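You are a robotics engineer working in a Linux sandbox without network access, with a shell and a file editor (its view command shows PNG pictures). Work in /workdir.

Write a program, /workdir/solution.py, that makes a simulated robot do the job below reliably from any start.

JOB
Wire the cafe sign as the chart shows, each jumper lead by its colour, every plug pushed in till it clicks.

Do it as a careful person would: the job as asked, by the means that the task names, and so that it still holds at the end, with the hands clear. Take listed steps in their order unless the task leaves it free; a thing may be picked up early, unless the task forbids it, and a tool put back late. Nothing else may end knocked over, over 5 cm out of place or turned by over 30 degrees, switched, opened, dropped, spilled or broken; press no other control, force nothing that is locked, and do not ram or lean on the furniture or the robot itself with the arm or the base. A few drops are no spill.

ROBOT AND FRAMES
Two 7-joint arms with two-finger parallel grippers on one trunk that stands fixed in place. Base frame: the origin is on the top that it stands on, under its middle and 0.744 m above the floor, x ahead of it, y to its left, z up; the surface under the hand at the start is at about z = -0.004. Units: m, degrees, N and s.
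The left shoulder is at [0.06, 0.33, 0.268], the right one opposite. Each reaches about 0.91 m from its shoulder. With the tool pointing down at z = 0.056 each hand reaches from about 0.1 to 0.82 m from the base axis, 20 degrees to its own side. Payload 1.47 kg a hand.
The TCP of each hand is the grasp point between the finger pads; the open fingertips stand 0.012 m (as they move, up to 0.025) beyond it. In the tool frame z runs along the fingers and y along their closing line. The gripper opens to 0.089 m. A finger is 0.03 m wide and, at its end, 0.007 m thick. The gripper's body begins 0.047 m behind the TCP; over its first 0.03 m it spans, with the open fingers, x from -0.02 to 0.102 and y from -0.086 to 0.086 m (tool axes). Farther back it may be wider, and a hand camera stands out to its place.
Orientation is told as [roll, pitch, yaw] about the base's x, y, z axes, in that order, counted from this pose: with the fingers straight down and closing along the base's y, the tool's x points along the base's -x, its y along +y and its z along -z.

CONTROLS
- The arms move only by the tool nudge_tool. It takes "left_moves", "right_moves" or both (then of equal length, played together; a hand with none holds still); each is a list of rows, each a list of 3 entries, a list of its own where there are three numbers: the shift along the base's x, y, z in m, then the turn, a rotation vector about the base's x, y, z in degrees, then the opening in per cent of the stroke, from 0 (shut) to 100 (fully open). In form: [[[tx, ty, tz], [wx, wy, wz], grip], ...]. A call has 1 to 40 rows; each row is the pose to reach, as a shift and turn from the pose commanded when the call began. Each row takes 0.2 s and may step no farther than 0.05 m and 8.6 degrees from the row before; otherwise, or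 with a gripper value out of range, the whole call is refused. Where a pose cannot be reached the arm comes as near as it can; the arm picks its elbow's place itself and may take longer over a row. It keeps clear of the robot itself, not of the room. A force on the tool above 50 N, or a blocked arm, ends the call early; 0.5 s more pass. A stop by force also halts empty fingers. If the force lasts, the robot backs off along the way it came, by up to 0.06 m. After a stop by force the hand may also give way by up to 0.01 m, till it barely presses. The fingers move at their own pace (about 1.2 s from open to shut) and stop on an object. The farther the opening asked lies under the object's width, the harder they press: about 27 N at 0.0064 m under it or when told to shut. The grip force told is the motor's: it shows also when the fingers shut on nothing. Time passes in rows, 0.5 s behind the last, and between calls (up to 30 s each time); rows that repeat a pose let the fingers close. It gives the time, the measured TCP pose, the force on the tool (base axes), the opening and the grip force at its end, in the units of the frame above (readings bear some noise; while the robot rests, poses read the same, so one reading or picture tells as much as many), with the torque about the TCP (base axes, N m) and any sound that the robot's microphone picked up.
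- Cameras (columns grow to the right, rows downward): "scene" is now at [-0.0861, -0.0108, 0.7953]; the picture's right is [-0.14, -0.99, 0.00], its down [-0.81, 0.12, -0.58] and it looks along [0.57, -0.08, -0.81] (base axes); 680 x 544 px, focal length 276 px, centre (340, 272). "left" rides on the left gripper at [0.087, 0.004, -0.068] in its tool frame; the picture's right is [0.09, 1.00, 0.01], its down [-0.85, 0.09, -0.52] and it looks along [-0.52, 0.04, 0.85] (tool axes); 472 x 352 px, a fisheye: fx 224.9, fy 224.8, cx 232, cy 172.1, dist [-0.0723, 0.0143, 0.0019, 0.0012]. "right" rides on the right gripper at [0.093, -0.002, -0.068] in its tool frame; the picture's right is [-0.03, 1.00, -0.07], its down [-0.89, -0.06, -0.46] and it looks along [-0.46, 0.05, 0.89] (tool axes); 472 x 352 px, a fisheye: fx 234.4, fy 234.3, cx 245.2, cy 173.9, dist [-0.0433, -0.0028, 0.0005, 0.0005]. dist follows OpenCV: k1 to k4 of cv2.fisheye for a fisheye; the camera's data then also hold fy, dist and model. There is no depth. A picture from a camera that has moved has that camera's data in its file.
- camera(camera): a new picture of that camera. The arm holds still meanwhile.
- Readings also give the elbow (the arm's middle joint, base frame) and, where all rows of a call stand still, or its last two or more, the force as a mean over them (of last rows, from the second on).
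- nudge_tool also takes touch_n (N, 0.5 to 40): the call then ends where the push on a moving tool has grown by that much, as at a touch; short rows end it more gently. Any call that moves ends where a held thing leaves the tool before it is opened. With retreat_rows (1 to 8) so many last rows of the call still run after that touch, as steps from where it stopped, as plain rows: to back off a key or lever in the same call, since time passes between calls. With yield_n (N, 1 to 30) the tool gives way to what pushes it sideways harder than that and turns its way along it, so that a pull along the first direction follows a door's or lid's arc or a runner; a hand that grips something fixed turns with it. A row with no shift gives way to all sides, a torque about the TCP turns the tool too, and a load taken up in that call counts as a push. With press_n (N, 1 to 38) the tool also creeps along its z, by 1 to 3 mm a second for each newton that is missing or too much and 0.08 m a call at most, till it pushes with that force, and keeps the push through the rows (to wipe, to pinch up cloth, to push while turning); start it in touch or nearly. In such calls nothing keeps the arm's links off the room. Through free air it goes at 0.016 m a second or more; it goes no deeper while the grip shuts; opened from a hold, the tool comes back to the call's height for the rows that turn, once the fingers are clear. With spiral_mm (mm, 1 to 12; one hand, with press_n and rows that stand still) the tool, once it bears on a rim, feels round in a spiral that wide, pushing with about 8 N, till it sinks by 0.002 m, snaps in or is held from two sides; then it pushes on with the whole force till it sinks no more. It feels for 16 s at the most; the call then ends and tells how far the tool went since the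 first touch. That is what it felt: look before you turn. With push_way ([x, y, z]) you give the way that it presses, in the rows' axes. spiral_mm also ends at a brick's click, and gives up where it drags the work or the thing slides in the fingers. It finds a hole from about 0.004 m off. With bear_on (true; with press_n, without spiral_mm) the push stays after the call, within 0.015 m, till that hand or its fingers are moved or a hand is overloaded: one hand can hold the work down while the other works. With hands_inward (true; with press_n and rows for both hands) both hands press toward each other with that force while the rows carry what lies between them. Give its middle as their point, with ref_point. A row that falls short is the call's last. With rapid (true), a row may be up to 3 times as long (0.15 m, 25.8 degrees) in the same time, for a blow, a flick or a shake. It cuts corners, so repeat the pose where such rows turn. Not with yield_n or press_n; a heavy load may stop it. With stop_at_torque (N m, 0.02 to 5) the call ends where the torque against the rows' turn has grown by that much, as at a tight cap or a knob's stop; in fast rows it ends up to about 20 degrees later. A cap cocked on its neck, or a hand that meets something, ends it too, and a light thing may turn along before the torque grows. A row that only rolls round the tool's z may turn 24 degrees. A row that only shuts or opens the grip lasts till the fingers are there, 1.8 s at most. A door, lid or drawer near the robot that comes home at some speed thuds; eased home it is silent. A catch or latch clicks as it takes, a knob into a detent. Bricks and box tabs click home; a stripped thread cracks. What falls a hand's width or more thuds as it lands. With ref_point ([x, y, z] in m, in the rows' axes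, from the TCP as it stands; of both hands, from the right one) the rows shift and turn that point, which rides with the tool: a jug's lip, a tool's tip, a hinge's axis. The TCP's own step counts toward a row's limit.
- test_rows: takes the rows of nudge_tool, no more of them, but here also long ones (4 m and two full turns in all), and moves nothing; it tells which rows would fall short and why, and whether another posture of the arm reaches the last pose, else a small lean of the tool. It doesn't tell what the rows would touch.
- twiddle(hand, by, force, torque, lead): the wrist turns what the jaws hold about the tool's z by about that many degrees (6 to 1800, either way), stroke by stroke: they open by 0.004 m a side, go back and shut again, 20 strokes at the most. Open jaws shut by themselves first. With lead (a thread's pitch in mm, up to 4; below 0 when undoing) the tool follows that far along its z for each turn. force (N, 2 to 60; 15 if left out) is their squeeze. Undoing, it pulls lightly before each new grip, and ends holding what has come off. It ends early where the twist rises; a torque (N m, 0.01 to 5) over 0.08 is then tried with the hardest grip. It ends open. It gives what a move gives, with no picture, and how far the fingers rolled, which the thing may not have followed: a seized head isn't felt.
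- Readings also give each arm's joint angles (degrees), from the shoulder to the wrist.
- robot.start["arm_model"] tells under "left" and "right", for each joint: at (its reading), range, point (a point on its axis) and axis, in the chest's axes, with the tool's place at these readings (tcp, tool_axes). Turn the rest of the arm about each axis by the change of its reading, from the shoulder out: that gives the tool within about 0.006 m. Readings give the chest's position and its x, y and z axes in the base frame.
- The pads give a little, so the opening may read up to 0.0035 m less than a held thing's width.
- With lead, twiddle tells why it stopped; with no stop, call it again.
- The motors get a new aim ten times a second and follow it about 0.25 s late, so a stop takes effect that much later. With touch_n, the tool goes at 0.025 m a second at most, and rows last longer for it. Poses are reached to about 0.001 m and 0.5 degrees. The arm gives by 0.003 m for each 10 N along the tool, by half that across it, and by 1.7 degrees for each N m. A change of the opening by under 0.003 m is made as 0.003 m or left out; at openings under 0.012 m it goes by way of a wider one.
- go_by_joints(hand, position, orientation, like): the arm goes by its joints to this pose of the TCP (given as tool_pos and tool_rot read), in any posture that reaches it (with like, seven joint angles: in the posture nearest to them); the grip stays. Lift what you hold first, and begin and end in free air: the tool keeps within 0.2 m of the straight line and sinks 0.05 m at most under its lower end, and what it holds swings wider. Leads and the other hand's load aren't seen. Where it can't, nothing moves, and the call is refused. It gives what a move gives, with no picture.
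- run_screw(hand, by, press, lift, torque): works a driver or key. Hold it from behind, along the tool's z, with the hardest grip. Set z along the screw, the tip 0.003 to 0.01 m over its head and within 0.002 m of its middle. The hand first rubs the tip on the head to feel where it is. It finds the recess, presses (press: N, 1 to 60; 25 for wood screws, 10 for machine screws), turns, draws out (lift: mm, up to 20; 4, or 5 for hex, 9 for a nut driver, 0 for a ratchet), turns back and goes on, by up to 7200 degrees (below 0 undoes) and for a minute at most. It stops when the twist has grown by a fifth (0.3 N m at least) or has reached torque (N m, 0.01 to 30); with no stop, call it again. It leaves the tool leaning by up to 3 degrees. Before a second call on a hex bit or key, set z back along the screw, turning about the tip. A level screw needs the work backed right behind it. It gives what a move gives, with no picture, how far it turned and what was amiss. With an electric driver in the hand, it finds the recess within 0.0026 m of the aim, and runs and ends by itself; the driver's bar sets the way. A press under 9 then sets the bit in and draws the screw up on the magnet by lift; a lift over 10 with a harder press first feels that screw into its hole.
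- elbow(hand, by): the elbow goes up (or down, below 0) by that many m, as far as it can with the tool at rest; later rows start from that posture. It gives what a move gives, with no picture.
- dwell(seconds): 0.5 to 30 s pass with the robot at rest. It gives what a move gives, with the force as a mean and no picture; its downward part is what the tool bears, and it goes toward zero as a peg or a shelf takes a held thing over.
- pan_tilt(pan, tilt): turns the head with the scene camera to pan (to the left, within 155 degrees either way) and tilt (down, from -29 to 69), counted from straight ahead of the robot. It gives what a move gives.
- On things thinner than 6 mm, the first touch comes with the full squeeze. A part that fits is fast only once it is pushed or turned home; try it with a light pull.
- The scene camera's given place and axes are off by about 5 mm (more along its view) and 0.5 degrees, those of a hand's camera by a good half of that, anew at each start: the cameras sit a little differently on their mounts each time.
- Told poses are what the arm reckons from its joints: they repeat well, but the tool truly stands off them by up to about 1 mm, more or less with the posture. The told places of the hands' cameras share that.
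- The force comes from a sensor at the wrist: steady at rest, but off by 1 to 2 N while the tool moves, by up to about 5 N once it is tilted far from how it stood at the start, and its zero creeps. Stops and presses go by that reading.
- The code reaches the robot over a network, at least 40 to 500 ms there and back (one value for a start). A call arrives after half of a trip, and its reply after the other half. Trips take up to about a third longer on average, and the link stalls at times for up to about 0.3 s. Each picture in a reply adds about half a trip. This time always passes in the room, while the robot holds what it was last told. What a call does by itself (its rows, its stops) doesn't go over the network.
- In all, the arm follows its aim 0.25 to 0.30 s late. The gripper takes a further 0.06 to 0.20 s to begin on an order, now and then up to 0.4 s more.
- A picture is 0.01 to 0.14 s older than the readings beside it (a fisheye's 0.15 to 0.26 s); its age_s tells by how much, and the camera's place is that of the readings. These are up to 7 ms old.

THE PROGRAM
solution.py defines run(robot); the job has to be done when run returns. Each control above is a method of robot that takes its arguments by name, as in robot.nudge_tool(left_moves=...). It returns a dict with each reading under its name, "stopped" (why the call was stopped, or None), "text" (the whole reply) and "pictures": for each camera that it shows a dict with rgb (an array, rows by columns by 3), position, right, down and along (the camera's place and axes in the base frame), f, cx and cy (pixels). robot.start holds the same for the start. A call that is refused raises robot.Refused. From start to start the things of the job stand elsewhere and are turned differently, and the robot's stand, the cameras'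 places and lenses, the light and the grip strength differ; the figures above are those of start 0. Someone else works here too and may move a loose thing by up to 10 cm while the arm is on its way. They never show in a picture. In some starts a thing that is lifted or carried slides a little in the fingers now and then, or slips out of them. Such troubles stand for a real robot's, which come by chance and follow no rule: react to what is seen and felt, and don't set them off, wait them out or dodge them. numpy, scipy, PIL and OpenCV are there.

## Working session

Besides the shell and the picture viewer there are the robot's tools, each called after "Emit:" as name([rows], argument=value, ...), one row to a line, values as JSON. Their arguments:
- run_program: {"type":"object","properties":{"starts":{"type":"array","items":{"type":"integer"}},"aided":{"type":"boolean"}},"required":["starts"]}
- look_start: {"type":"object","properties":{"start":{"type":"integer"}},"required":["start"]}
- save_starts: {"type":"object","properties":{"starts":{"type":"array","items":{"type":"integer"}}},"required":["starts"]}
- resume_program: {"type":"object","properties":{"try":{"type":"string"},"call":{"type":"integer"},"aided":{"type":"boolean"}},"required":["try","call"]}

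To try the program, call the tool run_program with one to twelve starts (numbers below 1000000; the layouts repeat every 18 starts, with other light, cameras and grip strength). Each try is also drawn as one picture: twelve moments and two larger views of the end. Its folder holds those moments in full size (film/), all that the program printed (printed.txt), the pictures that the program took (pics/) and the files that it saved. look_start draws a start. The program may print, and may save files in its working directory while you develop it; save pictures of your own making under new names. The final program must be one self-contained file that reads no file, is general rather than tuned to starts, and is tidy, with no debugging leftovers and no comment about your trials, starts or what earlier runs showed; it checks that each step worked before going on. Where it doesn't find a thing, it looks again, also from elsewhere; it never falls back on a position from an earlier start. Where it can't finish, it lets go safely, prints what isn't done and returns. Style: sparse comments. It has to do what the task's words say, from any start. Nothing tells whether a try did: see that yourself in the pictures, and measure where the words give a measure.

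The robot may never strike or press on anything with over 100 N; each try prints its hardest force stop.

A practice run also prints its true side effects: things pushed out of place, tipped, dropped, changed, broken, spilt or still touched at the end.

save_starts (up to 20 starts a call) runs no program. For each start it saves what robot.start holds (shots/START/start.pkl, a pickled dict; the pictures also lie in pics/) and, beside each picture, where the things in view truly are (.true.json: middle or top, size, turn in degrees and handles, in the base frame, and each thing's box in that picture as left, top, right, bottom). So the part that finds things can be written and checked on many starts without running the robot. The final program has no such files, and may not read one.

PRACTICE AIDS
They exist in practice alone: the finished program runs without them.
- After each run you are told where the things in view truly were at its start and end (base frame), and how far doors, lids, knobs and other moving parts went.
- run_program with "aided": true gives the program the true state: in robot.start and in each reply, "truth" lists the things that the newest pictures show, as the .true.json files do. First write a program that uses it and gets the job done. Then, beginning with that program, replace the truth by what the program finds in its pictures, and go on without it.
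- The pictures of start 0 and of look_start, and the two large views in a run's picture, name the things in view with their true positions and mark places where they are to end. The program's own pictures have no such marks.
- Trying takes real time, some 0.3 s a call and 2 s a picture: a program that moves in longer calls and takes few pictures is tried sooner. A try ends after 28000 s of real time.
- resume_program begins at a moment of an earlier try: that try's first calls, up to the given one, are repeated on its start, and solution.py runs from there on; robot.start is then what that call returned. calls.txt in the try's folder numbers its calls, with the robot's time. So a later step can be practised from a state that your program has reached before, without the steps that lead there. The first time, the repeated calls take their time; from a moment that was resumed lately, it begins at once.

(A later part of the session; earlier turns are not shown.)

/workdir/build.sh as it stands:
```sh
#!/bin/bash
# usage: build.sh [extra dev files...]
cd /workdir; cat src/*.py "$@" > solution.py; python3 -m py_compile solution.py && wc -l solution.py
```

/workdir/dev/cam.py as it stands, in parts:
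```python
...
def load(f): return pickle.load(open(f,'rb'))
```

View /workdir/runs/035_start54007/film.png

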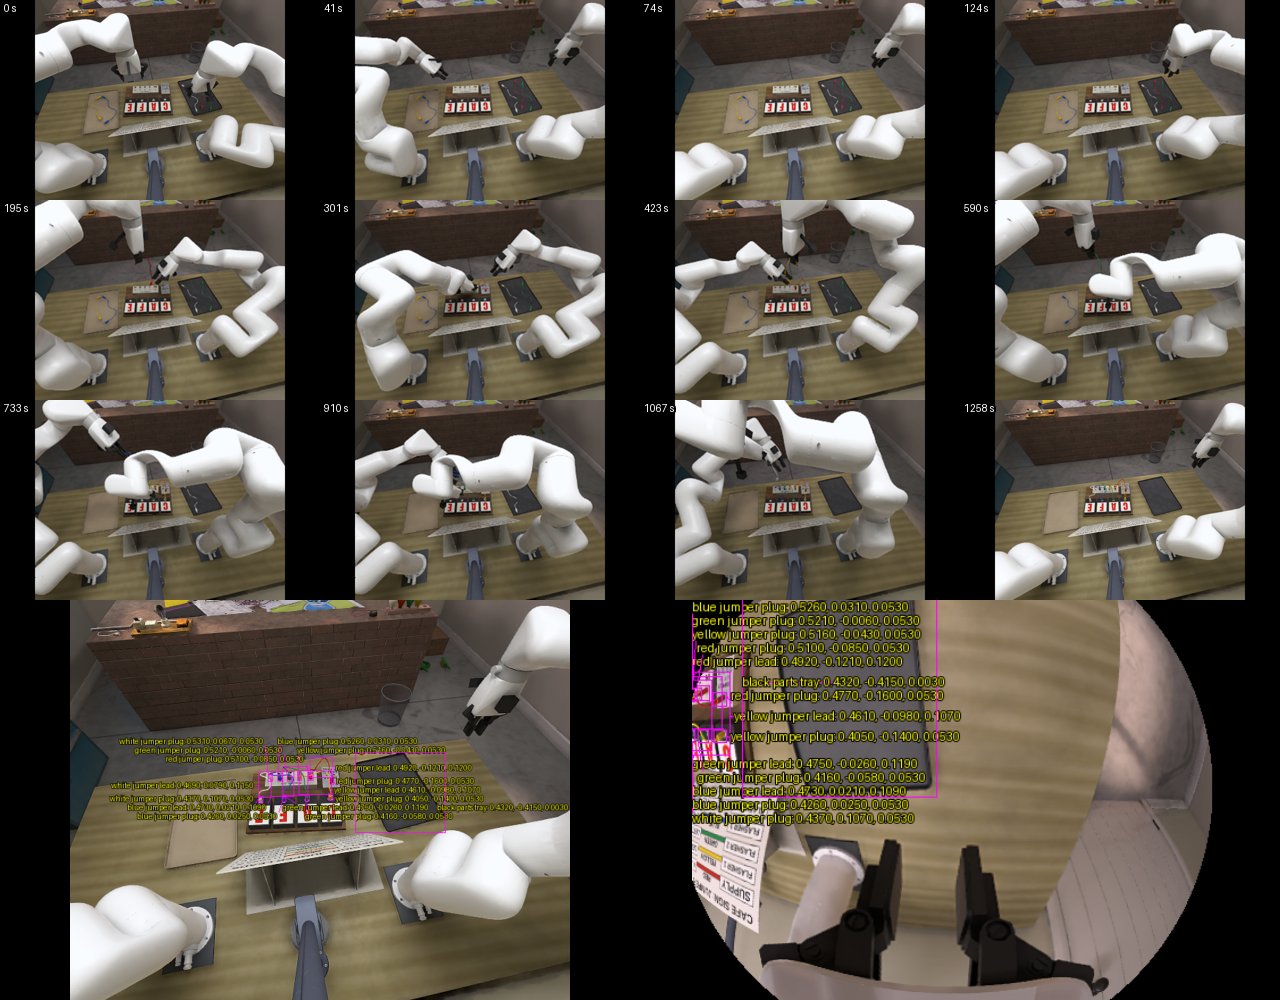

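Emit:
run_program(starts=[54009,54010,54011,54012,54013,54014,54015,54016,54017])

```text
start 54009: the program ran to its end; ended at 1222 s after 626 calls; force stops 0; side effects: none; picture: runs/036_start54009/film.png
truly, at the start (base frame, m): red jumper lead middle [0.476, -0.279, 0.004]; red jumper plug middle [0.59, -0.242, 0.007], turned 82.0 degrees; red jumper plug middle [0.362, -0.33, 0.007], turned 106.0 degrees; yellow jumper lead middle [0.352, 0.499, 0.004]; yellow jumper plug middle [0.476, 0.497, 0.007], turned 102.0 degrees; yellow jumper plug middle [0.225, 0.475, 0.007], turned 113.0 degrees; green jumper lead middle [0.476, -0.314, 0.005]; green jumper plug middle [0.594, -0.359, 0.007], turned 81.0 degrees; green jumper plug middle [0.35, -0.297, 0.007], turned 101.0 degrees; blue jumper lead middle [0.362, 0.395, 0.004]; blue jumper plug middle [0.485, 0.411, 0.007], turned 108.0 degrees; blue jumper plug middle [0.245, 0.416, 0.007], turned 68.0 degrees; white jumper lead middle [0.453, -0.202, 0.004]; white jumper plug middle [0.577, -0.166, 0.008], turned 96.0 degrees; white jumper plug middle [0.336, -0.19, 0.007], turned 83.0 degrees; cafe sign board middle [0.443, 0.102, 0.02], turned 98.0 degrees
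truly, at the end (base frame, m): red jumper lead middle [0.511, 0.002, 0.12]; red jumper plug middle [0.511, -0.03, 0.056], turned -59.0 degrees; red jumper plug middle [0.523, 0.053, 0.056], turned 41.0 degrees; yellow jumper lead middle [0.471, 0.032, 0.11]; yellow jumper plug middle [0.517, 0.098, 0.056], turned 164.0 degrees; yellow jumper plug middle [0.433, -0.032, 0.056], turned 149.0 degrees; green jumper lead middle [0.463, 0.112, 0.114]; green jumper plug middle [0.512, 0.136, 0.057], turned 75.0 degrees; green jumper plug middle [0.421, 0.055, 0.056], turned 150.0 degrees; blue jumper lead middle [0.456, 0.16, 0.119]; blue jumper plug middle [0.506, 0.175, 0.056], turned 98.0 degrees; blue jumper plug middle [0.408, 0.141, 0.057], turned 150.0 degrees; white jumper lead middle [0.435, 0.209, 0.118]; white jumper plug middle [0.396, 0.227, 0.057], turned -86.0 degrees; white jumper plug middle [0.5, 0.213, 0.056], turned -30.0 degrees; beige parts tray middle [0.362, 0.476, 0.004], turned 92.0 degrees

start 54010: the program ran to its end; ended at 1187 s after 652 calls; force stops 0; side effects: none; picture: runs/036_start54010/film.png
truly, at the start (base frame, m): red jumper lead middle [0.447, -0.387, -0.002]; red jumper plug middle [0.568, -0.371, 0.002], turned 93.0 degrees; red jumper plug middle [0.354, -0.358, 0.002], turned 27.0 degrees; yellow jumper lead middle [0.451, 0.363, -0.002]; yellow jumper plug middle [0.562, 0.425, 0.002], turned 123.0 degrees; yellow jumper plug middle [0.341, 0.318, 0.002], turned 122.0 degrees; green jumper lead middle [0.431, -0.443, -0.002]; green jumper plug middle [0.554, -0.417, 0.002], turned 123.0 degrees; green jumper plug middle [0.32, -0.408, 0.002], turned 72.0 degrees; blue jumper lead middle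 [0.453, 0.274, -0.002]; blue jumper plug middle [0.563, 0.336, 0.002], turned 140.0 degrees; blue jumper plug middle [0.332, 0.275, 0.002], turned 81.0 degrees; white jumper lead middle [0.425, -0.3, -0.002]; white jumper plug middle [0.55, -0.293, 0.002], turned 98.0 degrees; white jumper plug middle [0.309, -0.277, 0.002], turned 87.0 degrees; black parts tray middle [0.436, -0.364, -0.002], turned 89.0 degrees
truly, at the end (base frame, m): red jumper lead middle [0.567, -0.131, 0.114]; red jumper plug middle [0.539, -0.171, 0.051], turned 28.0 degrees; red jumper plug middle [0.565, -0.09, 0.051], turned 14.0 degrees; yellow jumper lead middle [0.516, -0.105, 0.096]; yellow jumper plug middle [0.566, -0.044, 0.051], turned 91.0 degrees; yellow jumper plug middle [0.46, -0.159, 0.051], turned -179.0 degrees; green jumper lead middle [0.513, -0.056, 0.108]; green jumper plug middle [0.462, -0.071, 0.052], turned -75.0 degrees; green jumper plug middle [0.567, -0.005, 0.052], turned -15.0 degrees; blue jumper lead middle [0.52, 0.028, 0.11]; blue jumper plug middle [0.568, 0.035, 0.052], turned 97.0 degrees; blue jumper plug middle [0.464, 0.017, 0.051], turned 149.0 degrees; white jumper lead middle [0.522, 0.091, 0.118]; white jumper plug middle [0.466, 0.105, 0.052], turned -30.0 degrees; white jumper plug middle [0.568, 0.073, 0.051], turned -64.0 degrees; black parts tray middle [0.436, -0.364, -0.002], turned 89.0 degrees
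white: the plug sits badly in the fingers

start 54011: the program ran to its end; ended at 988 s after 626 calls; force stops 0; side effects: none; picture: runs/036_start54011/film.png
truly, at the start (base frame, m): red jumper lead middle [0.49, -0.346, -0.003]; red jumper plug middle [0.609, -0.314, 0.001], turned 87.0 degrees; red jumper plug middle [0.37, -0.377, 0.001], turned 97.0 degrees; yellow jumper lead middle [0.411, 0.432, -0.002]; yellow jumper plug middle [0.521, 0.447, 0.002], turned 49.0 degrees; yellow jumper plug middle [0.302, 0.363, 0.001], turned 124.0 degrees; green jumper lead middle [0.489, -0.423, -0.003]; green jumper plug middle [0.617, -0.405, 0.001], turned 101.0 degrees; green jumper plug middle [0.366, -0.412, 0.001], turned 70.0 degrees; blue jumper lead middle [0.44, 0.351, -0.003]; blue jumper plug middle [0.56, 0.38, 0.001], turned 122.0 degrees; blue jumper plug middle [0.314, 0.315, 0.001], turned 111.0 degrees; white jumper lead middle [0.491, -0.279, -0.002]; white jumper plug middle [0.614, -0.277, 0.001], turned 68.0 degrees; white jumper plug middle [0.369, -0.294, 0.001], turned 111.0 degrees; black parts tray middle [0.486, -0.351, -0.002], turned 94.0 degrees
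truly, at the end (base frame, m): red jumper lead middle [0.508, -0.094, 0.107]; red jumper plug middle [0.524, -0.148, 0.052], turned 30.0 degrees; red jumper plug middle [0.538, -0.063, 0.052], turned 28.0 degrees; yellow jumper lead middle [0.49, -0.085, 0.11]; yellow jumper plug middle [0.532, -0.017, 0.051], turned 94.0 degrees; yellow jumper plug middle [0.444, -0.148, 0.052], turned -179.0 degrees; green jumper lead middle [0.484, -0.012, 0.118]; green jumper plug middle [0.433, -0.06, 0.052], turned -15.0 degrees; green jumper plug middle [0.528, 0.023, 0.052], turned -105.0 degrees; blue jumper lead middle [0.478, 0.046, 0.106]; blue jumper plug middle [0.422, 0.029, 0.052], turned -15.0 degrees; blue jumper plug middle [0.523, 0.062, 0.051], turned -104.0 degrees; white jumper lead middle [0.463, 0.122, 0.111]; white jumper plug middle [0.411, 0.117, 0.051], turned -67.0 degrees; white jumper plug middle [0.517, 0.101, 0.051], turned -58.0 degrees; beige parts tray middle [0.415, 0.389, -0.002], turned 97.0 degrees

start 54012: the program ran to its end; ended at 986 s after 615 calls; force stops 0; side effects: none; picture: runs/036_start54012/film.png
truly, at the start (base frame, m): red jumper lead middle [0.482, -0.393, 0.003]; red jumper plug middle [0.605, -0.411, 0.007], turned 70.0 degrees; red jumper plug middle [0.355, -0.392, 0.007], turned 89.0 degrees; yellow jumper lead middle [0.446, 0.348, 0.003]; yellow jumper plug middle [0.568, 0.378, 0.007], turned 104.0 degrees; yellow jumper plug middle [0.332, 0.364, 0.007], turned 64.0 degrees; green jumper lead middle [0.513, -0.455, 0.003]; green jumper plug middle [0.626, -0.435, 0.007], turned 75.0 degrees; green jumper plug middle [0.399, -0.498, 0.007], turned 101.0 degrees; blue jumper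 lead middle [0.442, 0.272, 0.003]; blue jumper plug middle [0.568, 0.286, 0.007], turned 95.0 degrees; blue jumper plug middle [0.324, 0.289, 0.007], turned 61.0 degrees; white jumper lead middle [0.476, -0.319, 0.003]; white jumper plug middle [0.601, -0.329, 0.007], turned 82.0 degrees; white jumper plug middle [0.366, -0.366, 0.007], turned 150.0 degrees; cafe sign board middle [0.458, -0.062, 0.019], turned 96.0 degrees
truly, at the end (base frame, m): red jumper lead middle [0.511, -0.132, 0.115]; red jumper plug middle [0.533, -0.111, 0.053], turned 118.0 degrees; red jumper plug middle [0.517, -0.191, 0.054], turned -151.0 degrees; yellow jumper lead middle [0.485, -0.127, 0.11]; yellow jumper plug middle [0.528, -0.069, 0.053], turned 113.0 degrees; yellow jumper plug middle [0.442, -0.189, 0.053], turned -180.0 degrees; green jumper lead middle [0.482, -0.059, 0.119]; green jumper plug middle [0.525, -0.032, 0.054], turned 75.0 degrees; green jumper plug middle [0.434, -0.106, 0.053], turned 165.0 degrees; blue jumper lead middle [0.476, -0.011, 0.114]; blue jumper plug middle [0.521, 0.004, 0.054], turned 107.0 degrees; blue jumper plug middle [0.426, -0.024, 0.053], turned 150.0 degrees; white jumper lead middle [0.479, 0.049, 0.121]; white jumper plug middle [0.517, 0.041, 0.053], turned 45.0 degrees; white jumper plug middle [0.418, 0.059, 0.053], turned 150.0 degrees; black parts tray middle [0.478, -0.407, 0.004], turned 97.0 degrees

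start 54013: the program ran to its end; ended at 997 s after 629 calls; force stops 0; side effects: none; picture: runs/036_start54013/film.png
truly, at the start (base frame, m): red jumper lead middle [0.452, -0.31, 0.001]; red jumper plug middle [0.575, -0.326, 0.004], turned 93.0 degrees; red jumper plug middle [0.324, -0.3, 0.004], turned 86.0 degrees; yellow jumper lead middle [0.481, 0.349, 0.001]; yellow jumper plug middle [0.605, 0.373, 0.004], turned 112.0 degrees; yellow jumper plug middle [0.37, 0.379, 0.004], turned 58.0 degrees; green jumper lead middle [0.436, -0.413, 0.001]; green jumper plug middle [0.557, -0.389, 0.004], turned 127.0 degrees; green jumper plug middle [0.31, -0.409, 0.004], turned 72.0 degrees; blue jumper lead middle [0.483, 0.302, 0.001]; blue jumper plug middle [0.598, 0.259, 0.004], turned 72.0 degrees; blue jumper plug middle [0.354, 0.301, 0.004], turned 105.0 degrees; white jumper lead middle [0.423, -0.255, 0.001]; white jumper plug middle [0.535, -0.28, 0.004], turned 36.0 degrees; white jumper plug middle [0.298, -0.286, 0.004], turned 116.0 degrees; wiring chart middle [0.168, 0.025, 0.127], turned 88.0 degrees
truly, at the end (base frame, m): red jumper lead middle [0.505, -0.074, 0.115]; red jumper plug middle [0.492, -0.11, 0.052], turned -30.0 degrees; red jumper plug middle [0.52, -0.034, 0.052], turned -32.0 degrees; yellow jumper lead middle [0.474, -0.053, 0.108]; yellow jumper plug middle [0.523, 0.009, 0.051], turned 123.0 degrees; yellow jumper plug middle [0.419, -0.096, 0.052], turned 120.0 degrees; green jumper lead middle [0.486, 0.027, 0.117]; green jumper plug middle [0.424, -0.012, 0.051], turned -30.0 degrees; green jumper plug middle [0.526, 0.045, 0.051], turned 150.0 degrees; blue jumper lead middle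 [0.482, 0.068, 0.109]; blue jumper plug middle [0.43, 0.07, 0.051], turned -30.0 degrees; blue jumper plug middle [0.528, 0.083, 0.052], turned -73.0 degrees; white jumper lead middle [0.487, 0.143, 0.117]; white jumper plug middle [0.435, 0.153, 0.051], turned -121.0 degrees; white jumper plug middle [0.531, 0.119, 0.052], turned -136.0 degrees; beige parts tray middle [0.488, 0.372, 0.001], turned 81.0 degrees

start 54014: the program ran to its end; ended at 1097 s after 636 calls; force stops 0; side effects: none; picture: runs/036_start54014/film.png
truly, at the start (base frame, m): red jumper lead middle [0.47, -0.418, 0.007]; red jumper plug middle [0.588, -0.374, 0.009], turned 138.0 degrees; red jumper plug middle [0.348, -0.4, 0.009], turned 71.0 degrees; yellow jumper lead middle [0.408, 0.327, 0.005]; yellow jumper plug middle [0.508, 0.403, 0.009], turned 131.0 degrees; yellow jumper plug middle [0.301, 0.316, 0.009], turned 67.0 degrees; green jumper lead middle [0.473, -0.425, 0.005]; green jumper plug middle [0.583, -0.441, 0.009], turned 65.0 degrees; green jumper plug middle [0.354, -0.437, 0.009], turned 92.0 degrees; blue jumper lead middle [0.407, 0.284, 0.005]; blue jumper plug middle [0.511, 0.264, 0.009], turned 33.0 degrees; blue jumper plug middle [0.286, 0.253, 0.009], turned 104.0 degrees; white jumper lead middle [0.461, -0.334, 0.005]; white jumper plug middle [0.585, -0.302, 0.009], turned 105.0 degrees; white jumper plug middle [0.341, -0.336, 0.009], turned 78.0 degrees; cafe sign board middle [0.476, 0.011, 0.022], turned 96.0 degrees
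truly, at the end (base frame, m): red jumper lead middle [0.549, -0.086, 0.128]; red jumper plug middle [0.541, -0.126, 0.059], turned 29.0 degrees; red jumper plug middle [0.556, -0.041, 0.059], turned 28.0 degrees; yellow jumper lead middle [0.508, -0.063, 0.11]; yellow jumper plug middle [0.551, 0.005, 0.059], turned 75.0 degrees; yellow jumper plug middle [0.461, -0.124, 0.059], turned 150.0 degrees; green jumper lead middle [0.501, 0.017, 0.123]; green jumper plug middle [0.547, 0.044, 0.059], turned 74.0 degrees; green jumper plug middle [0.451, -0.036, 0.059], turned 164.0 degrees; blue jumper lead middle [0.498, 0.063, 0.117]; blue jumper plug middle [0.542, 0.083, 0.059], turned 60.0 degrees; blue jumper plug middle [0.441, 0.052, 0.06], turned 150.0 degrees; white jumper lead middle [0.492, 0.136, 0.128]; white jumper plug middle [0.431, 0.14, 0.059], turned -31.0 degrees; white jumper plug middle [0.538, 0.123, 0.06], turned -120.0 degrees; black parts tray middle [0.479, -0.36, 0.006], turned 93.0 degrees

start 54015: the program ran to its end; ended at 1116 s after 716 calls; force stops 1, the hardest at 50 N; side effects: none; picture: runs/036_start54015/film.png
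truly, at the start (base frame, m): red jumper lead middle [0.435, -0.444, -0.002]; red jumper plug middle [0.559, -0.456, 0.002], turned 90.0 degrees; red jumper plug middle [0.346, -0.38, 0.002], turned 28.0 degrees; yellow jumper lead middle [0.433, 0.357, -0.002]; yellow jumper plug middle [0.555, 0.336, 0.002], turned 71.0 degrees; yellow jumper plug middle [0.311, 0.324, 0.002], turned 126.0 degrees; green jumper lead middle [0.439, -0.482, -0.002]; green jumper plug middle [0.566, -0.496, 0.002], turned 86.0 degrees; green jumper plug middle [0.339, -0.429, 0.002], turned 28.0 degrees; blue jumper lead middle [0.47, 0.274, -0.002]; blue jumper plug middle [0.592, 0.261, 0.002], turned 65.0 degrees; blue jumper plug middle [0.343, 0.269, 0.002], turned 81.0 degrees; white jumper lead middle [0.46, -0.346, -0.002]; white jumper plug middle [0.58, -0.378, 0.002], turned 73.0 degrees; white jumper plug middle [0.354, -0.292, 0.002], turned 52.0 degrees; wiring chart middle [0.161, -0.034, 0.124], turned 90.0 degrees
truly, at the end (base frame, m): red jumper lead middle [0.551, -0.109, 0.115]; red jumper plug middle [0.54, -0.155, 0.049], turned 12.0 degrees; red jumper plug middle [0.569, -0.079, 0.048], turned -1.0 degrees; yellow jumper lead middle [0.524, -0.095, 0.104]; yellow jumper plug middle [0.573, -0.036, 0.049], turned 117.0 degrees; yellow jumper plug middle [0.466, -0.14, 0.049], turned -180.0 degrees; green jumper lead middle [0.531, -0.023, 0.116]; green jumper plug middle [0.473, -0.056, 0.049], turned -16.0 degrees; green jumper plug middle [0.576, 0.002, 0.05], turned -106.0 degrees; blue jumper lead middle [0.534, 0.033, 0.11]; blue jumper plug middle [0.48, 0.028, 0.049], turned -30.0 degrees; blue jumper plug middle [0.58, 0.039, 0.048], turned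 -73.0 degrees; white jumper lead middle [0.545, 0.089, 0.117]; white jumper plug middle [0.487, 0.112, 0.05], turned -30.0 degrees; white jumper plug middle [0.582, 0.075, 0.049], turned -120.0 degrees; black parts tray middle [0.454, -0.404, -0.002], turned 80.0 degrees

start 54016: the program ran to its end; ended at 1124 s after 672 calls; force stops 0; side effects: none; picture: runs/036_start54016/film.png
truly, at the start (base frame, m): red jumper lead middle [0.351, -0.465, 0.001]; red jumper plug middle [0.462, -0.505, 0.005], turned 51.0 degrees; red jumper plug middle [0.226, -0.45, 0.005], turned 81.0 degrees; yellow jumper lead middle [0.476, 0.275, 0.001]; yellow jumper plug middle [0.592, 0.304, 0.005], turned 130.0 degrees; yellow jumper plug middle [0.375, 0.302, 0.005], turned 86.0 degrees; green jumper lead middle [0.336, -0.493, 0.001]; green jumper plug middle [0.44, -0.524, 0.005], turned 57.0 degrees; green jumper plug middle [0.215, -0.496, 0.005], turned 86.0 degrees; blue jumper lead middle [0.5, 0.219, 0.001]; blue jumper plug middle [0.605, 0.184, 0.005], turned 52.0 degrees; blue jumper plug middle [0.379, 0.19, 0.005], turned 111.0 degrees; white jumper lead middle [0.38, -0.389, 0.001]; white jumper plug middle [0.493, -0.426, 0.005], turned 36.0 degrees; white jumper plug middle [0.257, -0.372, 0.005], turned 83.0 degrees; black parts tray middle [0.359, -0.457, 0.001], turned 77.0 degrees
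truly, at the end (base frame, m): red jumper lead middle [0.48, -0.226, 0.121]; red jumper plug middle [0.465, -0.268, 0.053], turned 14.0 degrees; red jumper plug middle [0.508, -0.197, 0.054], turned -2.0 degrees; yellow jumper lead middle [0.458, -0.203, 0.092]; yellow jumper plug middle [0.52, -0.154, 0.053], turned 76.0 degrees; yellow jumper plug middle [0.393, -0.238, 0.053], turned 135.0 degrees; green jumper lead middle [0.478, -0.142, 0.109]; green jumper plug middle [0.416, -0.156, 0.053], turned -45.0 degrees; green jumper plug middle [0.531, -0.117, 0.053], turned -120.0 degrees; blue jumper lead middle [0.49, -0.084, 0.114]; blue jumper plug middle [0.541, -0.081, 0.054], turned 103.0 degrees; blue jumper plug middle [0.439, -0.073, 0.054], turned 135.0 degrees; white jumper lead middle [0.491, -0.024, 0.116]; white jumper plug middle [0.462, 0.01, 0.053], turned -77.0 degrees; white jumper plug middle [0.551, -0.044, 0.053], turned -30.0 degrees; black parts tray middle [0.359, -0.457, 0.001], turned 77.0 degrees
green: the plug sits badly in the fingers

start 54017: the program ran to its end; ended at 1249 s after 754 calls; force stops 0; side effects: none; picture: runs/036_start54017/film.png
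truly, at the start (base frame, m): red jumper lead middle [0.458, -0.404, 0.005]; red jumper plug middle [0.574, -0.368, 0.009], turned 111.0 degrees; red jumper plug middle [0.369, -0.38, 0.009], turned 30.0 degrees; yellow jumper lead middle [0.432, 0.37, 0.005]; yellow jumper plug middle [0.556, 0.383, 0.009], turned 106.0 degrees; yellow jumper plug middle [0.354, 0.439, 0.009], turned 23.0 degrees; green jumper lead middle [0.474, -0.39, 0.01]; green jumper plug middle [0.555, -0.433, 0.01], turned 24.0 degrees; green jumper plug middle [0.362, -0.435, 0.01], turned 130.0 degrees; blue jumper lead middle [0.439, 0.341, 0.005]; blue jumper plug middle [0.565, 0.338, 0.009], turned 75.0 degrees; blue jumper plug middle [0.317, 0.313, 0.009], turned 124.0 degrees; white jumper lead middle [0.443, -0.343, 0.005]; white jumper plug middle [0.564, -0.316, 0.009], turned 132.0 degrees; white jumper plug middle [0.327, -0.305, 0.009], turned 79.0 degrees; cafe sign board middle [0.487, -0.009, 0.022], turned 85.0 degrees
truly, at the end (base frame, m): red jumper lead middle [0.55, -0.099, 0.126]; red jumper plug middle [0.523, -0.138, 0.059], turned 12.0 degrees; red jumper plug middle [0.556, -0.058, 0.059], turned 15.0 degrees; yellow jumper lead middle [0.508, -0.065, 0.115]; yellow jumper plug middle [0.446, -0.12, 0.06], turned -1.0 degrees; yellow jumper plug middle [0.561, -0.012, 0.059], turned -106.0 degrees; green jumper lead middle [0.518, 0.0, 0.121]; green jumper plug middle [0.565, 0.027, 0.059], turned 75.0 degrees; green jumper plug middle [0.454, -0.032, 0.059], turned 164.0 degrees; blue jumper lead middle [0.515, 0.047, 0.113]; blue jumper plug middle [0.569, 0.066, 0.059], turned 98.0 degrees; blue jumper plug middle [0.463, 0.057, 0.059], turned 149.0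 degrees; white jumper lead middle [0.529, 0.124, 0.122]; white jumper plug middle [0.472, 0.145, 0.059], turned -30.0 degrees; white jumper plug middle [0.573, 0.106, 0.06], turned -120.0 degrees; black parts tray middle [0.462, -0.36, 0.006], turned 90.0 degrees
white: the plug sits badly in the fingers
```

```bash
cd /workdir && d=runs/036_start54015; grep -vE "^[0-9]+ [0-9.]+ s [a-z_]+$" $d/calls.txt | head; python3 - <<'EOF'
import itertools
L=[l.split() for l in open('/workdir/runs/036_start54015/calls.txt')]
out=[]
for k,g in itertools.groupby(L,key=lambda l:l[3]):
    g=list(g)
    if len(g)>=8: print(g[0][0],g[-1][0],g[0][1],g[-1][1],k,len(g))
EOF
ls $d/pics | grep png | tr '\n' ' ' | sed 's/.png//g'; cat dev/pics.py
```

```text
2 9 4.5 14.9 go_by_joints 8
138 156 204.2 228.7 nudge_tool 19
159 206 231.5 298.0 nudge_tool 48
212 258 301.6 367.0 nudge_tool 47
326 357 506.0 547.6 nudge_tool 32
360 373 549.7 567.8 nudge_tool 14
374 382 570.2 582.1 go_by_joints 9
439 452 684.6 702.6 nudge_tool 14
455 468 704.7 722.5 nudge_tool 14
489 497 761.6 773.8 go_by_joints 9
546 566 857.5 884.3 nudge_tool 21
569 586 886.6 910.9 nudge_tool 18
606 613 955.4 965.6 go_by_joints 8
670 690 1055.4 1081.8 nudge_tool 21
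693 711 1083.9 1108.2 nudge_tool 19
000_left 000_right 000_scene 001_scene 012_scene 021_left 024_left 029_left 036_left 040_left 043_left 047_left 058_right 062_right 067_right 074_right 079_right 082_right 086_right 090_right 094_right 097_right 103_right 124_left 127_left 131_left 142_right 145_right 148_right 158_right 159_left 163_left 164_right 187_right 188_left 242_right 243_left 245_right 246_left 305_left 308_left 313_left 332_right 335_right 338_right 348_left 351_left 354_left 363_right 364_left 368_left 369_right 404_right 405_left 431_right 435_right 451_left 455_left 458_left 467_right 470_right 474_right 482_right 483_left 487_left 488_right 504_right 505_left 525_left 534_left 554_right 557_right 560_right 569_left 572_left 579_left 582_left 585_left 593_right 594_left 598_left 599_right 622_right 623_left 651_right 655_right 674_left 676_left 680_left 682_left 686_left 696_right 698_right 702_right 704_right 708_right 716_right 717_left 719_right 724_left 725_right 727_left 750_right 751_left # pics.py run scale cols call... : montage of the pictures taken at these calls
exec(open('/workdir/dev/data.py').read())
S=shots('runs/'+sys.argv[1]); sc=float(sys.argv[2]); ims=[]
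for n in map(int,sys.argv[4:]):
    s=min(S,key=lambda s:abs(s['n']-n)); im=cv2.resize(cv2.imread(s['file']),None,fx=sc,fy=sc,interpolation=cv2.INTER_CUBIC); cv2.putText(im,f"{s['n']} {s['hand']}",(3,14),0,0.5,(0,255,255),1); ims.append(im)
cv2.imwrite('tmp/v.png',mont(ims,int(sys.argv[3])))
```

View /workdir/runs/036_start54015/film.png

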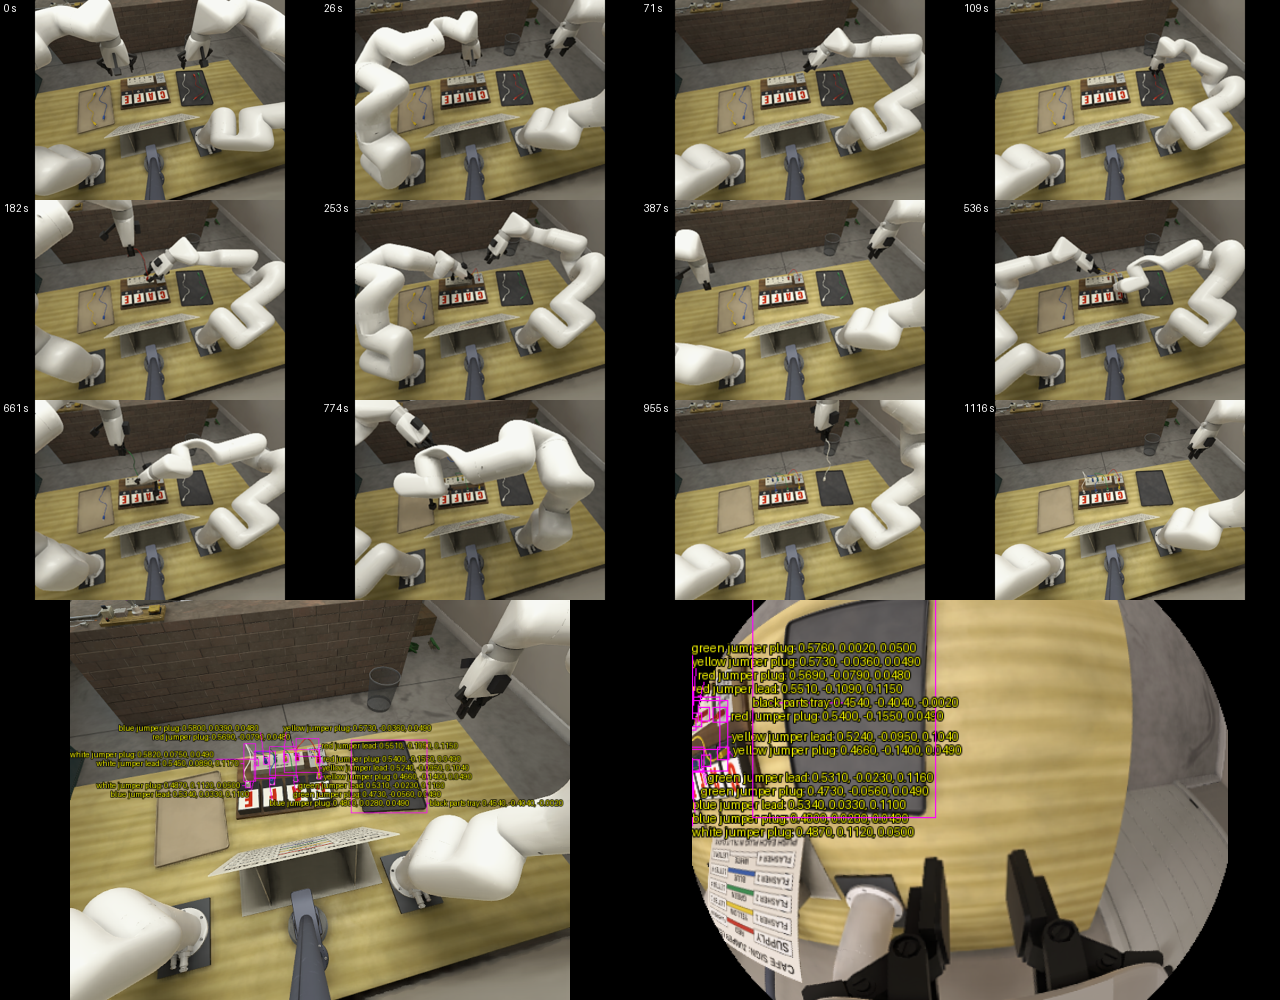

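```bash
cd /workdir && python3 - <<'EOF'
L=[l.split() for l in open('/workdir/runs/036_start54015/calls.txt')]
t={int(l[0]):float(l[1]) for l in L}
for a,b in ((159,206),(212,258),(326,357),(546,566),(670,690)):
    print(' '.join(f"{k}:{t[k]-t[k-1]:.1f}" for k in range(a,b+1)))
EOF
cp solution.py old/final_v1.py; ./build.sh dev/hooks.py
```

```text
159:2.7 160:1.4 161:1.2 162:2.1 163:1.2 164:1.2 165:1.1 166:1.2 167:1.2 168:1.2 169:1.2 170:1.8 171:2.1 172:1.2 173:2.2 174:1.2 175:1.2 176:1.2 177:1.2 178:1.2 179:1.1 180:1.2 181:1.2 182:1.8 183:2.2 184:1.2 185:2.2 186:1.2 187:1.2 188:1.1 189:1.2 190:1.2 191:1.2 192:1.2 193:1.8 194:2.2 195:1.2 196:1.2 197:2.2 198:1.2 199:1.1 200:1.2 201:1.2 202:1.2 203:1.2 204:1.7 205:2.2 206:1.4
212:2.0 213:1.5 214:2.1 215:1.2 216:1.2 217:1.2 218:1.2 219:1.2 220:1.1 221:1.8 222:2.2 223:1.2 224:1.2 225:2.2 226:1.2 227:1.1 228:1.2 229:1.2 230:1.4 231:1.2 232:1.2 233:1.2 234:1.1 235:1.2 236:1.2 237:1.2 238:1.1 239:1.2 240:1.6 241:2.0 242:1.6 243:1.2 244:1.2 245:1.2 246:1.2 247:1.1 248:1.3 249:1.2 250:1.1 251:1.4 252:1.6 253:1.2 254:1.2 255:2.6 256:2.3 257:1.8 258:2.6
326:2.7 327:1.4 328:1.2 329:1.4 330:1.2 331:1.2 332:1.2 333:2.1 334:1.2 335:1.2 336:1.2 337:1.4 338:2.2 339:1.2 340:1.1 341:1.2 342:1.2 343:2.2 344:1.2 345:1.2 346:1.2 347:1.1 348:1.2 349:1.2 350:1.2 351:1.6 352:1.2 353:1.1 354:1.4 355:1.6 356:1.8 357:0.8
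546:1.5 547:1.5 548:1.2 549:1.4 550:1.2 551:1.2 552:2.1 553:1.2 554:1.2 555:1.2 556:1.2 557:1.2 558:1.1 559:1.2 560:1.2 561:1.6 562:1.2 563:1.8 564:1.6 565:1.7 566:0.8
670:1.7 671:1.1 672:1.4 673:1.3 674:1.4 675:1.2 676:1.2 677:1.2 678:2.1 679:1.2 680:1.2 681:1.4 682:1.2 683:1.2 684:1.2 685:1.2 686:1.1 687:1.6 688:1.6 689:1.8 690:0.8
1829 solution.py
```

Emit:
run_program(starts=[54015])

```text
start 54015: the program ran to its end; ended at 993 s after 630 calls; force stops 1, the hardest at 50 N; side effects: none; picture: runs/037_start54015/film.png
truly, at the start (base frame, m): red jumper lead middle [0.435, -0.444, -0.002]; red jumper plug middle [0.559, -0.456, 0.002], turned 90.0 degrees; red jumper plug middle [0.346, -0.38, 0.002], turned 28.0 degrees; yellow jumper lead middle [0.433, 0.357, -0.002]; yellow jumper plug middle [0.555, 0.336, 0.002], turned 71.0 degrees; yellow jumper plug middle [0.311, 0.324, 0.002], turned 126.0 degrees; green jumper lead middle [0.439, -0.482, -0.002]; green jumper plug middle [0.566, -0.496, 0.002], turned 86.0 degrees; green jumper plug middle [0.339, -0.429, 0.002], turned 28.0 degrees; blue jumper lead middle [0.47, 0.274, -0.002]; blue jumper plug middle [0.592, 0.261, 0.002], turned 65.0 degrees; blue jumper plug middle [0.343, 0.269, 0.002], turned 81.0 degrees; white jumper lead middle [0.46, -0.346, -0.002]; white jumper plug middle [0.58, -0.378, 0.002], turned 73.0 degrees; white jumper plug middle [0.354, -0.292, 0.002], turned 52.0 degrees; wiring chart middle [0.161, -0.034, 0.124], turned 90.0 degrees
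truly, at the end (base frame, m): red jumper lead middle [0.553, -0.112, 0.115]; red jumper plug middle [0.54, -0.156, 0.049], turned 12.0 degrees; red jumper plug middle [0.57, -0.08, 0.049], turned 0.0 degrees; yellow jumper lead middle [0.521, -0.085, 0.1]; yellow jumper plug middle [0.575, -0.037, 0.049], turned 90.0 degrees; yellow jumper plug middle [0.466, -0.139, 0.049], turned -179.0 degrees; green jumper lead middle [0.533, -0.023, 0.116]; green jumper plug middle [0.474, -0.056, 0.049], turned -16.0 degrees; green jumper plug middle [0.578, 0.001, 0.05], turned -106.0 degrees; blue jumper lead middle [0.536, 0.032, 0.112]; blue jumper plug middle [0.482, 0.028, 0.049], turned -30.0 degrees; blue jumper plug middle [0.582, 0.038, 0.049], turned -70.0 degrees; white jumper lead middle [0.549, 0.092, 0.117]; white jumper plug middle [0.49, 0.112, 0.048], turned -30.0 degrees; white jumper plug middle [0.586, 0.075, 0.048], turned -120.0 degrees; black parts tray middle [0.454, -0.404, -0.002], turned 80.0 degrees
```

```bash
cd /workdir; f=runs/037_start54015/trace.txt; n=$(grep -n "stopped" $f | grep -v touch | head -1 | cut -d: -f1); grep -n "stopped" $f | cut -c1-260 | grep -v "touch_n"; echo; sed -n "$((n-22)),$((n+12))p" $f | cut -c1-220; wc -l solution.py old/final_v1.py
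```

```text
203:172 t=250.1 nudge_tool left  [0.5708, -0.0786, 0.0696] [-0.3, -37.8, -89.5] F[-2.6, 8.3, 3.3] op 0.0122 g27.1 {'stopped': 'stopped in row 6 (left hand): the force on the tool passed its limit at 50 N (the readings are from after the stop); the commanded po

153 t=226.3 nudge_tool right  [0.542, -0.177, 0.0715] [0.2, -37.2, 104.7] F[-0.2, 0.0, 0.2] op 0.0274 g0.0
154 t=228.3 nudge_tool right  [0.5553, -0.2247, 0.2195] [-0.1, -37.1, 105.3] F[-0.4, -0.7, -0.2] op 0.0274 g0.1
155 t=229.1 nudge_tool left  [0.5687, -0.0663, 0.1433] [-0.1, -38.8, -89.9] F[-0.5, 0.3, -0.4] op 0.0122 g26.7
156 t=None camera right 
157 t=None camera left 
# follow 0.8158000111579895 0.0003
# held red left [0.5686, -0.074, 0.1207] [-0.0039, -0.0028, -1.0] [0.5687, -0.0739, 0.121] [-0.0027, -0.0026, -1.0] 0.7105
158 t=231.2 nudge_tool left  [0.5681, -0.0869, 0.0996] [0.3, -38.6, -90.3] F[-0.2, 0.3, 0.1] op 0.0122 g26.8
159 t=232.6 nudge_tool left  [0.5683, -0.0852, 0.0812] [0.4, -38.6, -90.3] F[-0.3, 0.0, 0.0] op 0.0122 g26.9
160 t=233.8 nudge_tool left  [0.5686, -0.0868, 0.0815] [0.4, -38.6, -90.3] F[-0.1, 0.3, 0.2] op 0.0122 g26.6
161 t=236.1 nudge_tool left  [0.5691, -0.0869, 0.0778] [0.4, -38.7, -90.4] F[-1.8, 1.3, 4.1] op 0.0122 g26.8
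162 t=237.3 nudge_tool left  [0.569, -0.0868, 0.0778] [0.5, -38.8, -90.5] F[-1.5, 1.4, 5.8] op 0.0122 g26.9
163 t=238.5 nudge_tool left  [0.569, -0.0868, 0.0778] [0.5, -38.8, -90.5] F[-2.8, 2.4, 8.7] op 0.0122 g26.8
164 t=239.7 nudge_tool left  [0.5683, -0.0863, 0.0764] [0.7, -38.8, -90.6] F[-1.1, 1.5, 7.5] op 0.0122 g27.2
165 t=240.8 nudge_tool left  [0.5682, -0.0862, 0.0762] [0.8, -39.0, -90.7] F[-1.4, 0.5, 9.1] op 0.0122 g26.6
166 t=242.0 nudge_tool left  [0.5682, -0.0862, 0.0757] [1.0, -39.1, -90.8] F[-0.4, -0.4, 9.6] op 0.0122 g27.1
167 t=243.2 nudge_tool left  [0.5682, -0.0862, 0.0756] [1.0, -39.1, -90.8] F[-0.9, 0.2, 11.4] op 0.0122 g27.3
168 t=244.4 nudge_tool left  [0.5681, -0.086, 0.0748] [1.0, -39.1, -90.8] F[-2.1, 0.6, 13.7] op 0.0122 g27.4
169 t=245.6 nudge_tool left  [0.568, -0.0859, 0.0744] [1.2, -39.2, -90.9] F[-1.7, 0.6, 15.0] op 0.0122 g26.9
170 t=246.8 nudge_tool left  [0.568, -0.086, 0.0722] [1.5, -39.3, -91.0] F[-0.1, -0.7, 14.0] op 0.0122 g27.3
171 t=247.9 nudge_tool left  [0.568, -0.086, 0.0707] [1.3, -39.3, -90.7] F[2.0, -0.8, 14.1] op 0.0122 g26.6 {'heard': 'snap'}
# push s stage 0 force [2.1, -1.1, 13.9]
172 t=250.1 nudge_tool left  [0.5708, -0.0786, 0.0696] [-0.3, -37.8, -89.5] F[-2.6, 8.3, 3.3] op 0.0122 g27.1 {'stopped': 'stopped in row 6 (left hand): the force on the tool passed its limit at 50 N (the readings are fr
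# peck FLASHER IN True [0.0, 0.0, -0.6] [0.2, -0.3, 2.4] [0.1, -0.0, -8.3]
173 t=252.1 nudge_tool left  [0.5708, -0.0785, 0.0696] [-0.3, -37.8, -89.5] F[-0.5, -0.3, -0.2] op 0.0274 g0.1 {'stops so far': '1, the hardest at 50 N'}
174 t=253.9 nudge_tool left  [0.5671, -0.0425, 0.2203] [0.5, -39.0, -90.5] F[-0.5, 0.1, -0.2] op 0.0274 g0.1 {'stops so far': '1, the hardest at 50 N'}
# colour yellow
# lying yellow 0.27 [([0.3113, 0.3249, 0.0017], 0.78), ([0.5549, 0.3359, 0.0016], 0.76), ([0.5177, 0.352, 0.0016], 0.36), ([0.3355, 0.3387, 0.0016], 0.34)]
# lying yellow 0.27 [([0.1619, -0.2574, 0.0016], 0.27), ([0.6561, -0.1432, 0.0017], 0.24), ([0.3389, -0.5114, 0.0016], 0.22), ([0.2691, -0.4437, 0.0017], 0.21)]
# lying yellow 0.27 [([0.3104, 0.3249, 0.0016], 0.8), ([0.5547, 0.3359, 0.0016], 0.77), ([0.3321, 0.3381, 0.0016], 0.32)]
# lying yellow 0.27 [([0.1612, -0.2613, 0.0017], 0.33), ([0.2049, -0.2578, 0.0016], 0.29), ([0.3401, -0.5063, 0.0016], 0.22), ([0.3992, -0.5168, 0.0016], 0.18)]
175 t=266.8 go_by_joints right  [0.5378, -0.3728, 0.2756] [-18.6, -18.2, 132.6] F[0.2, -0.4, -0.1] op 0.0274 g0.1 q[90, -50, -81, 107, -25, 76, 65] dq 2.9 {'stops so far': '1, the hardest at 50 N'}
176 t=268.5 go_by_joints right  [0.4829, -0.4862, 0.3048] [-13.2, -1.4, 153.5] F[-0.1, -0.9, -0.3] op 0.0274 g0.0 q[66, -38, -73, 110, -23, 80, 26] dq 2.9 {'stops so far': '1, the hardest at 50 N'}
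177 t=270.0 go_by_joints right  [0.4074, -0.5681, 0.3061] [-2.0, -2.1, 176.7] F[-0.3, -0.6, 0.0] op 0.0274 g0.0 q[43, -26, -64, 112, -22, 83, -12] dq 2.4 {'stops so far': '1, the hardest at 50 N'}
178 t=271.5 go_by_joints left  [0.5408, 0.1667, 0.2148] [-1.6, -10.1, -83.9] F[-0.6, 0.8, -0.2] op 0.0274 g0.1 q[23, 6, -9, 112, 13, 60, 104] dq 3.6 {'stops so far': '1, the hardest at 50 N'}
  1829 solution.py
  1768 old/final_v1.py
  3597 total
```

```bash
cd /workdir && python3 - <<'EOF'
import pickle,numpy as np
np.set_printoptions(precision=2,suppress=True)
L=pickle.load(open('runs/037_start54015/log.pkl','rb'))
acc=np.zeros(3); start=None
for n,name,kw,r in L:
    if n==160: start=np.array(r['left_tool_pos'])
    if 158<=n<=173:
        mv=np.array(kw['left_moves'][-1][0])
        if n>160: acc+=mv
        print(n,len(kw['left_moves']),'row',1000*mv,np.array(kw['left_moves'][-1][1]),'acc',1000*acc,'meas',1000*(np.array(r['left_tool_pos'])-start) if start is not None else '',r['left_contact_force'],r['left_ft_torque'])
    if n==172: print(r['stopped']); print({k:v for k,v in r.items() if not k.startswith(('left','right'))})
    if n in (160,171,172): print(r['left_joint angles'])
EOF
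```

```text
158 3 row [ -0.24 -19.78 -43.88] [ 0.16 -0.22 -0.04] acc [0. 0. 0.] meas  [-0.2, 0.3, 0.1] [-0.02, -0.02, 0.02]
159 4 row [  0.41   0.44 -18.62] [-0.04  0.09  0.11] acc [0. 0. 0.] meas  [-0.3, 0.0, 0.0] [0.01, -0.03, 0.02]
160 3 row [ 0.21 -1.26 -0.22] [-0.04  0.17  0.05] acc [0. 0. 0.] meas [0. 0. 0.] [-0.1, 0.3, 0.2] [0.0, 0.0, 0.0]
[27.4, 36.8, 6.4, 98.6, 54.6, 35.4, 78.3]
161 9 row [ 0.    0.   -6.01] [0. 0. 0.] acc [ 0.    0.   -6.01] meas [ 0.5 -0.1 -3.7] [-1.8, 1.3, 4.1] [-0.06, 0.02, 0.02]
162 3 row [-0.49  0.29 -1.8 ] [0. 0. 0.] acc [-0.49  0.29 -7.81] meas [ 0.4  0.  -3.7] [-1.5, 1.4, 5.8] [-0.06, -0.01, 0.03]
163 3 row [-0.47  0.36 -1.8 ] [0. 0. 0.] acc [-0.97  0.65 -9.61] meas [ 0.4  0.  -3.7] [-2.8, 2.4, 8.7] [-0.04, 0.06, 0.02]
164 3 row [-0.67  0.52  0.  ] [0. 0. 0.] acc [-1.64  1.17 -9.61] meas [-0.3  0.5 -5.1] [-1.1, 1.5, 7.5] [-0.04, -0.01, 0.03]
165 3 row [-0.52  0.52 -1.8 ] [0. 0. 0.] acc [ -2.16   1.69 -11.41] meas [-0.4  0.6 -5.3] [-1.4, 0.5, 9.1] [-0.08, -0.02, 0.04]
166 3 row [-0.65  0.27 -1.8 ] [0. 0. 0.] acc [ -2.81   1.96 -13.21] meas [-0.4  0.6 -5.8] [-0.4, -0.4, 9.6] [-0.07, -0.04, 0.04]
167 3 row [-0.41  0.02 -1.8 ] [0. 0. 0.] acc [ -3.22   1.98 -15.01] meas [-0.4  0.6 -5.9] [-0.9, 0.2, 11.4] [-0.07, 0.01, 0.0]
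168 3 row [-0.57  0.17 -1.8 ] [0. 0. 0.] acc [ -3.79   2.15 -16.81] meas [-0.5  0.8 -6.7] [-2.1, 0.6, 13.7] [0.0, 0.03, 0.02]
169 3 row [-0.95  0.28 -1.8 ] [0. 0. 0.] acc [ -4.74   2.43 -18.61] meas [-0.6  0.9 -7.1] [-1.7, 0.6, 15.0] [-0.04, -0.02, 0.03]
170 3 row [-0.91  0.29 -1.8 ] [0. 0. 0.] acc [ -5.65   2.72 -20.41] meas [-0.6  0.8 -9.3] [-0.1, -0.7, 14.0] [-0.08, -0.12, 0.08]
171 3 row [-0.51 -0.07 -1.8 ] [0. 0. 0.] acc [ -6.16   2.65 -22.21] meas [ -0.6   0.8 -10.8] [2.0, -0.8, 14.1] [-0.08, -0.14, 0.06]
[26.5, 37.7, 7.7, 99.3, 57.0, 33.3, 75.2]
172 6 row [ 5.56 -1.85 11.41] [0. 0. 0.] acc [ -0.6   0.8 -10.8] meas [  2.2   8.2 -11.9] [-2.6, 8.3, 3.3] [0.29, 0.04, 0.03]
stopped in row 6 (left hand): the force on the tool passed its limit at 50 N (the readings are from after the stop); the commanded pose is now the measured one
{'stopped': 'stopped in row 6 (left hand): the force on the tool passed its limit at 50 N (the readings are from after the stop); the commanded pose is now the measured one', 't': 250.1, 'chest position': [-0.0002, 0.0001, 0.2679], 'chest axes': [[1.0, 0.0, 0.0001], [0.0, 1.0, 0.0], [-0.0001, 0.0, 1.0]], 'head pan, tilt': [-13.6, 57.5], 'stops so far': '1, the hardest at 50 N', 'stopped in row 6 (left hand)': 'the force on the tool passed its limit at 50 N (the readings are from after the stop); the commanded pose is now the measured one'}
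[27.0, 37.7, 6.0, 98.7, 54.4, 35.2, 78.2]
173 3 row [0. 0. 0.] [0. 0. 0.] acc [ -0.6   0.8 -10.8] meas [  2.2   8.3 -11.9] [-0.5, -0.3, -0.2] [0.01, -0.05, 0.04]
```

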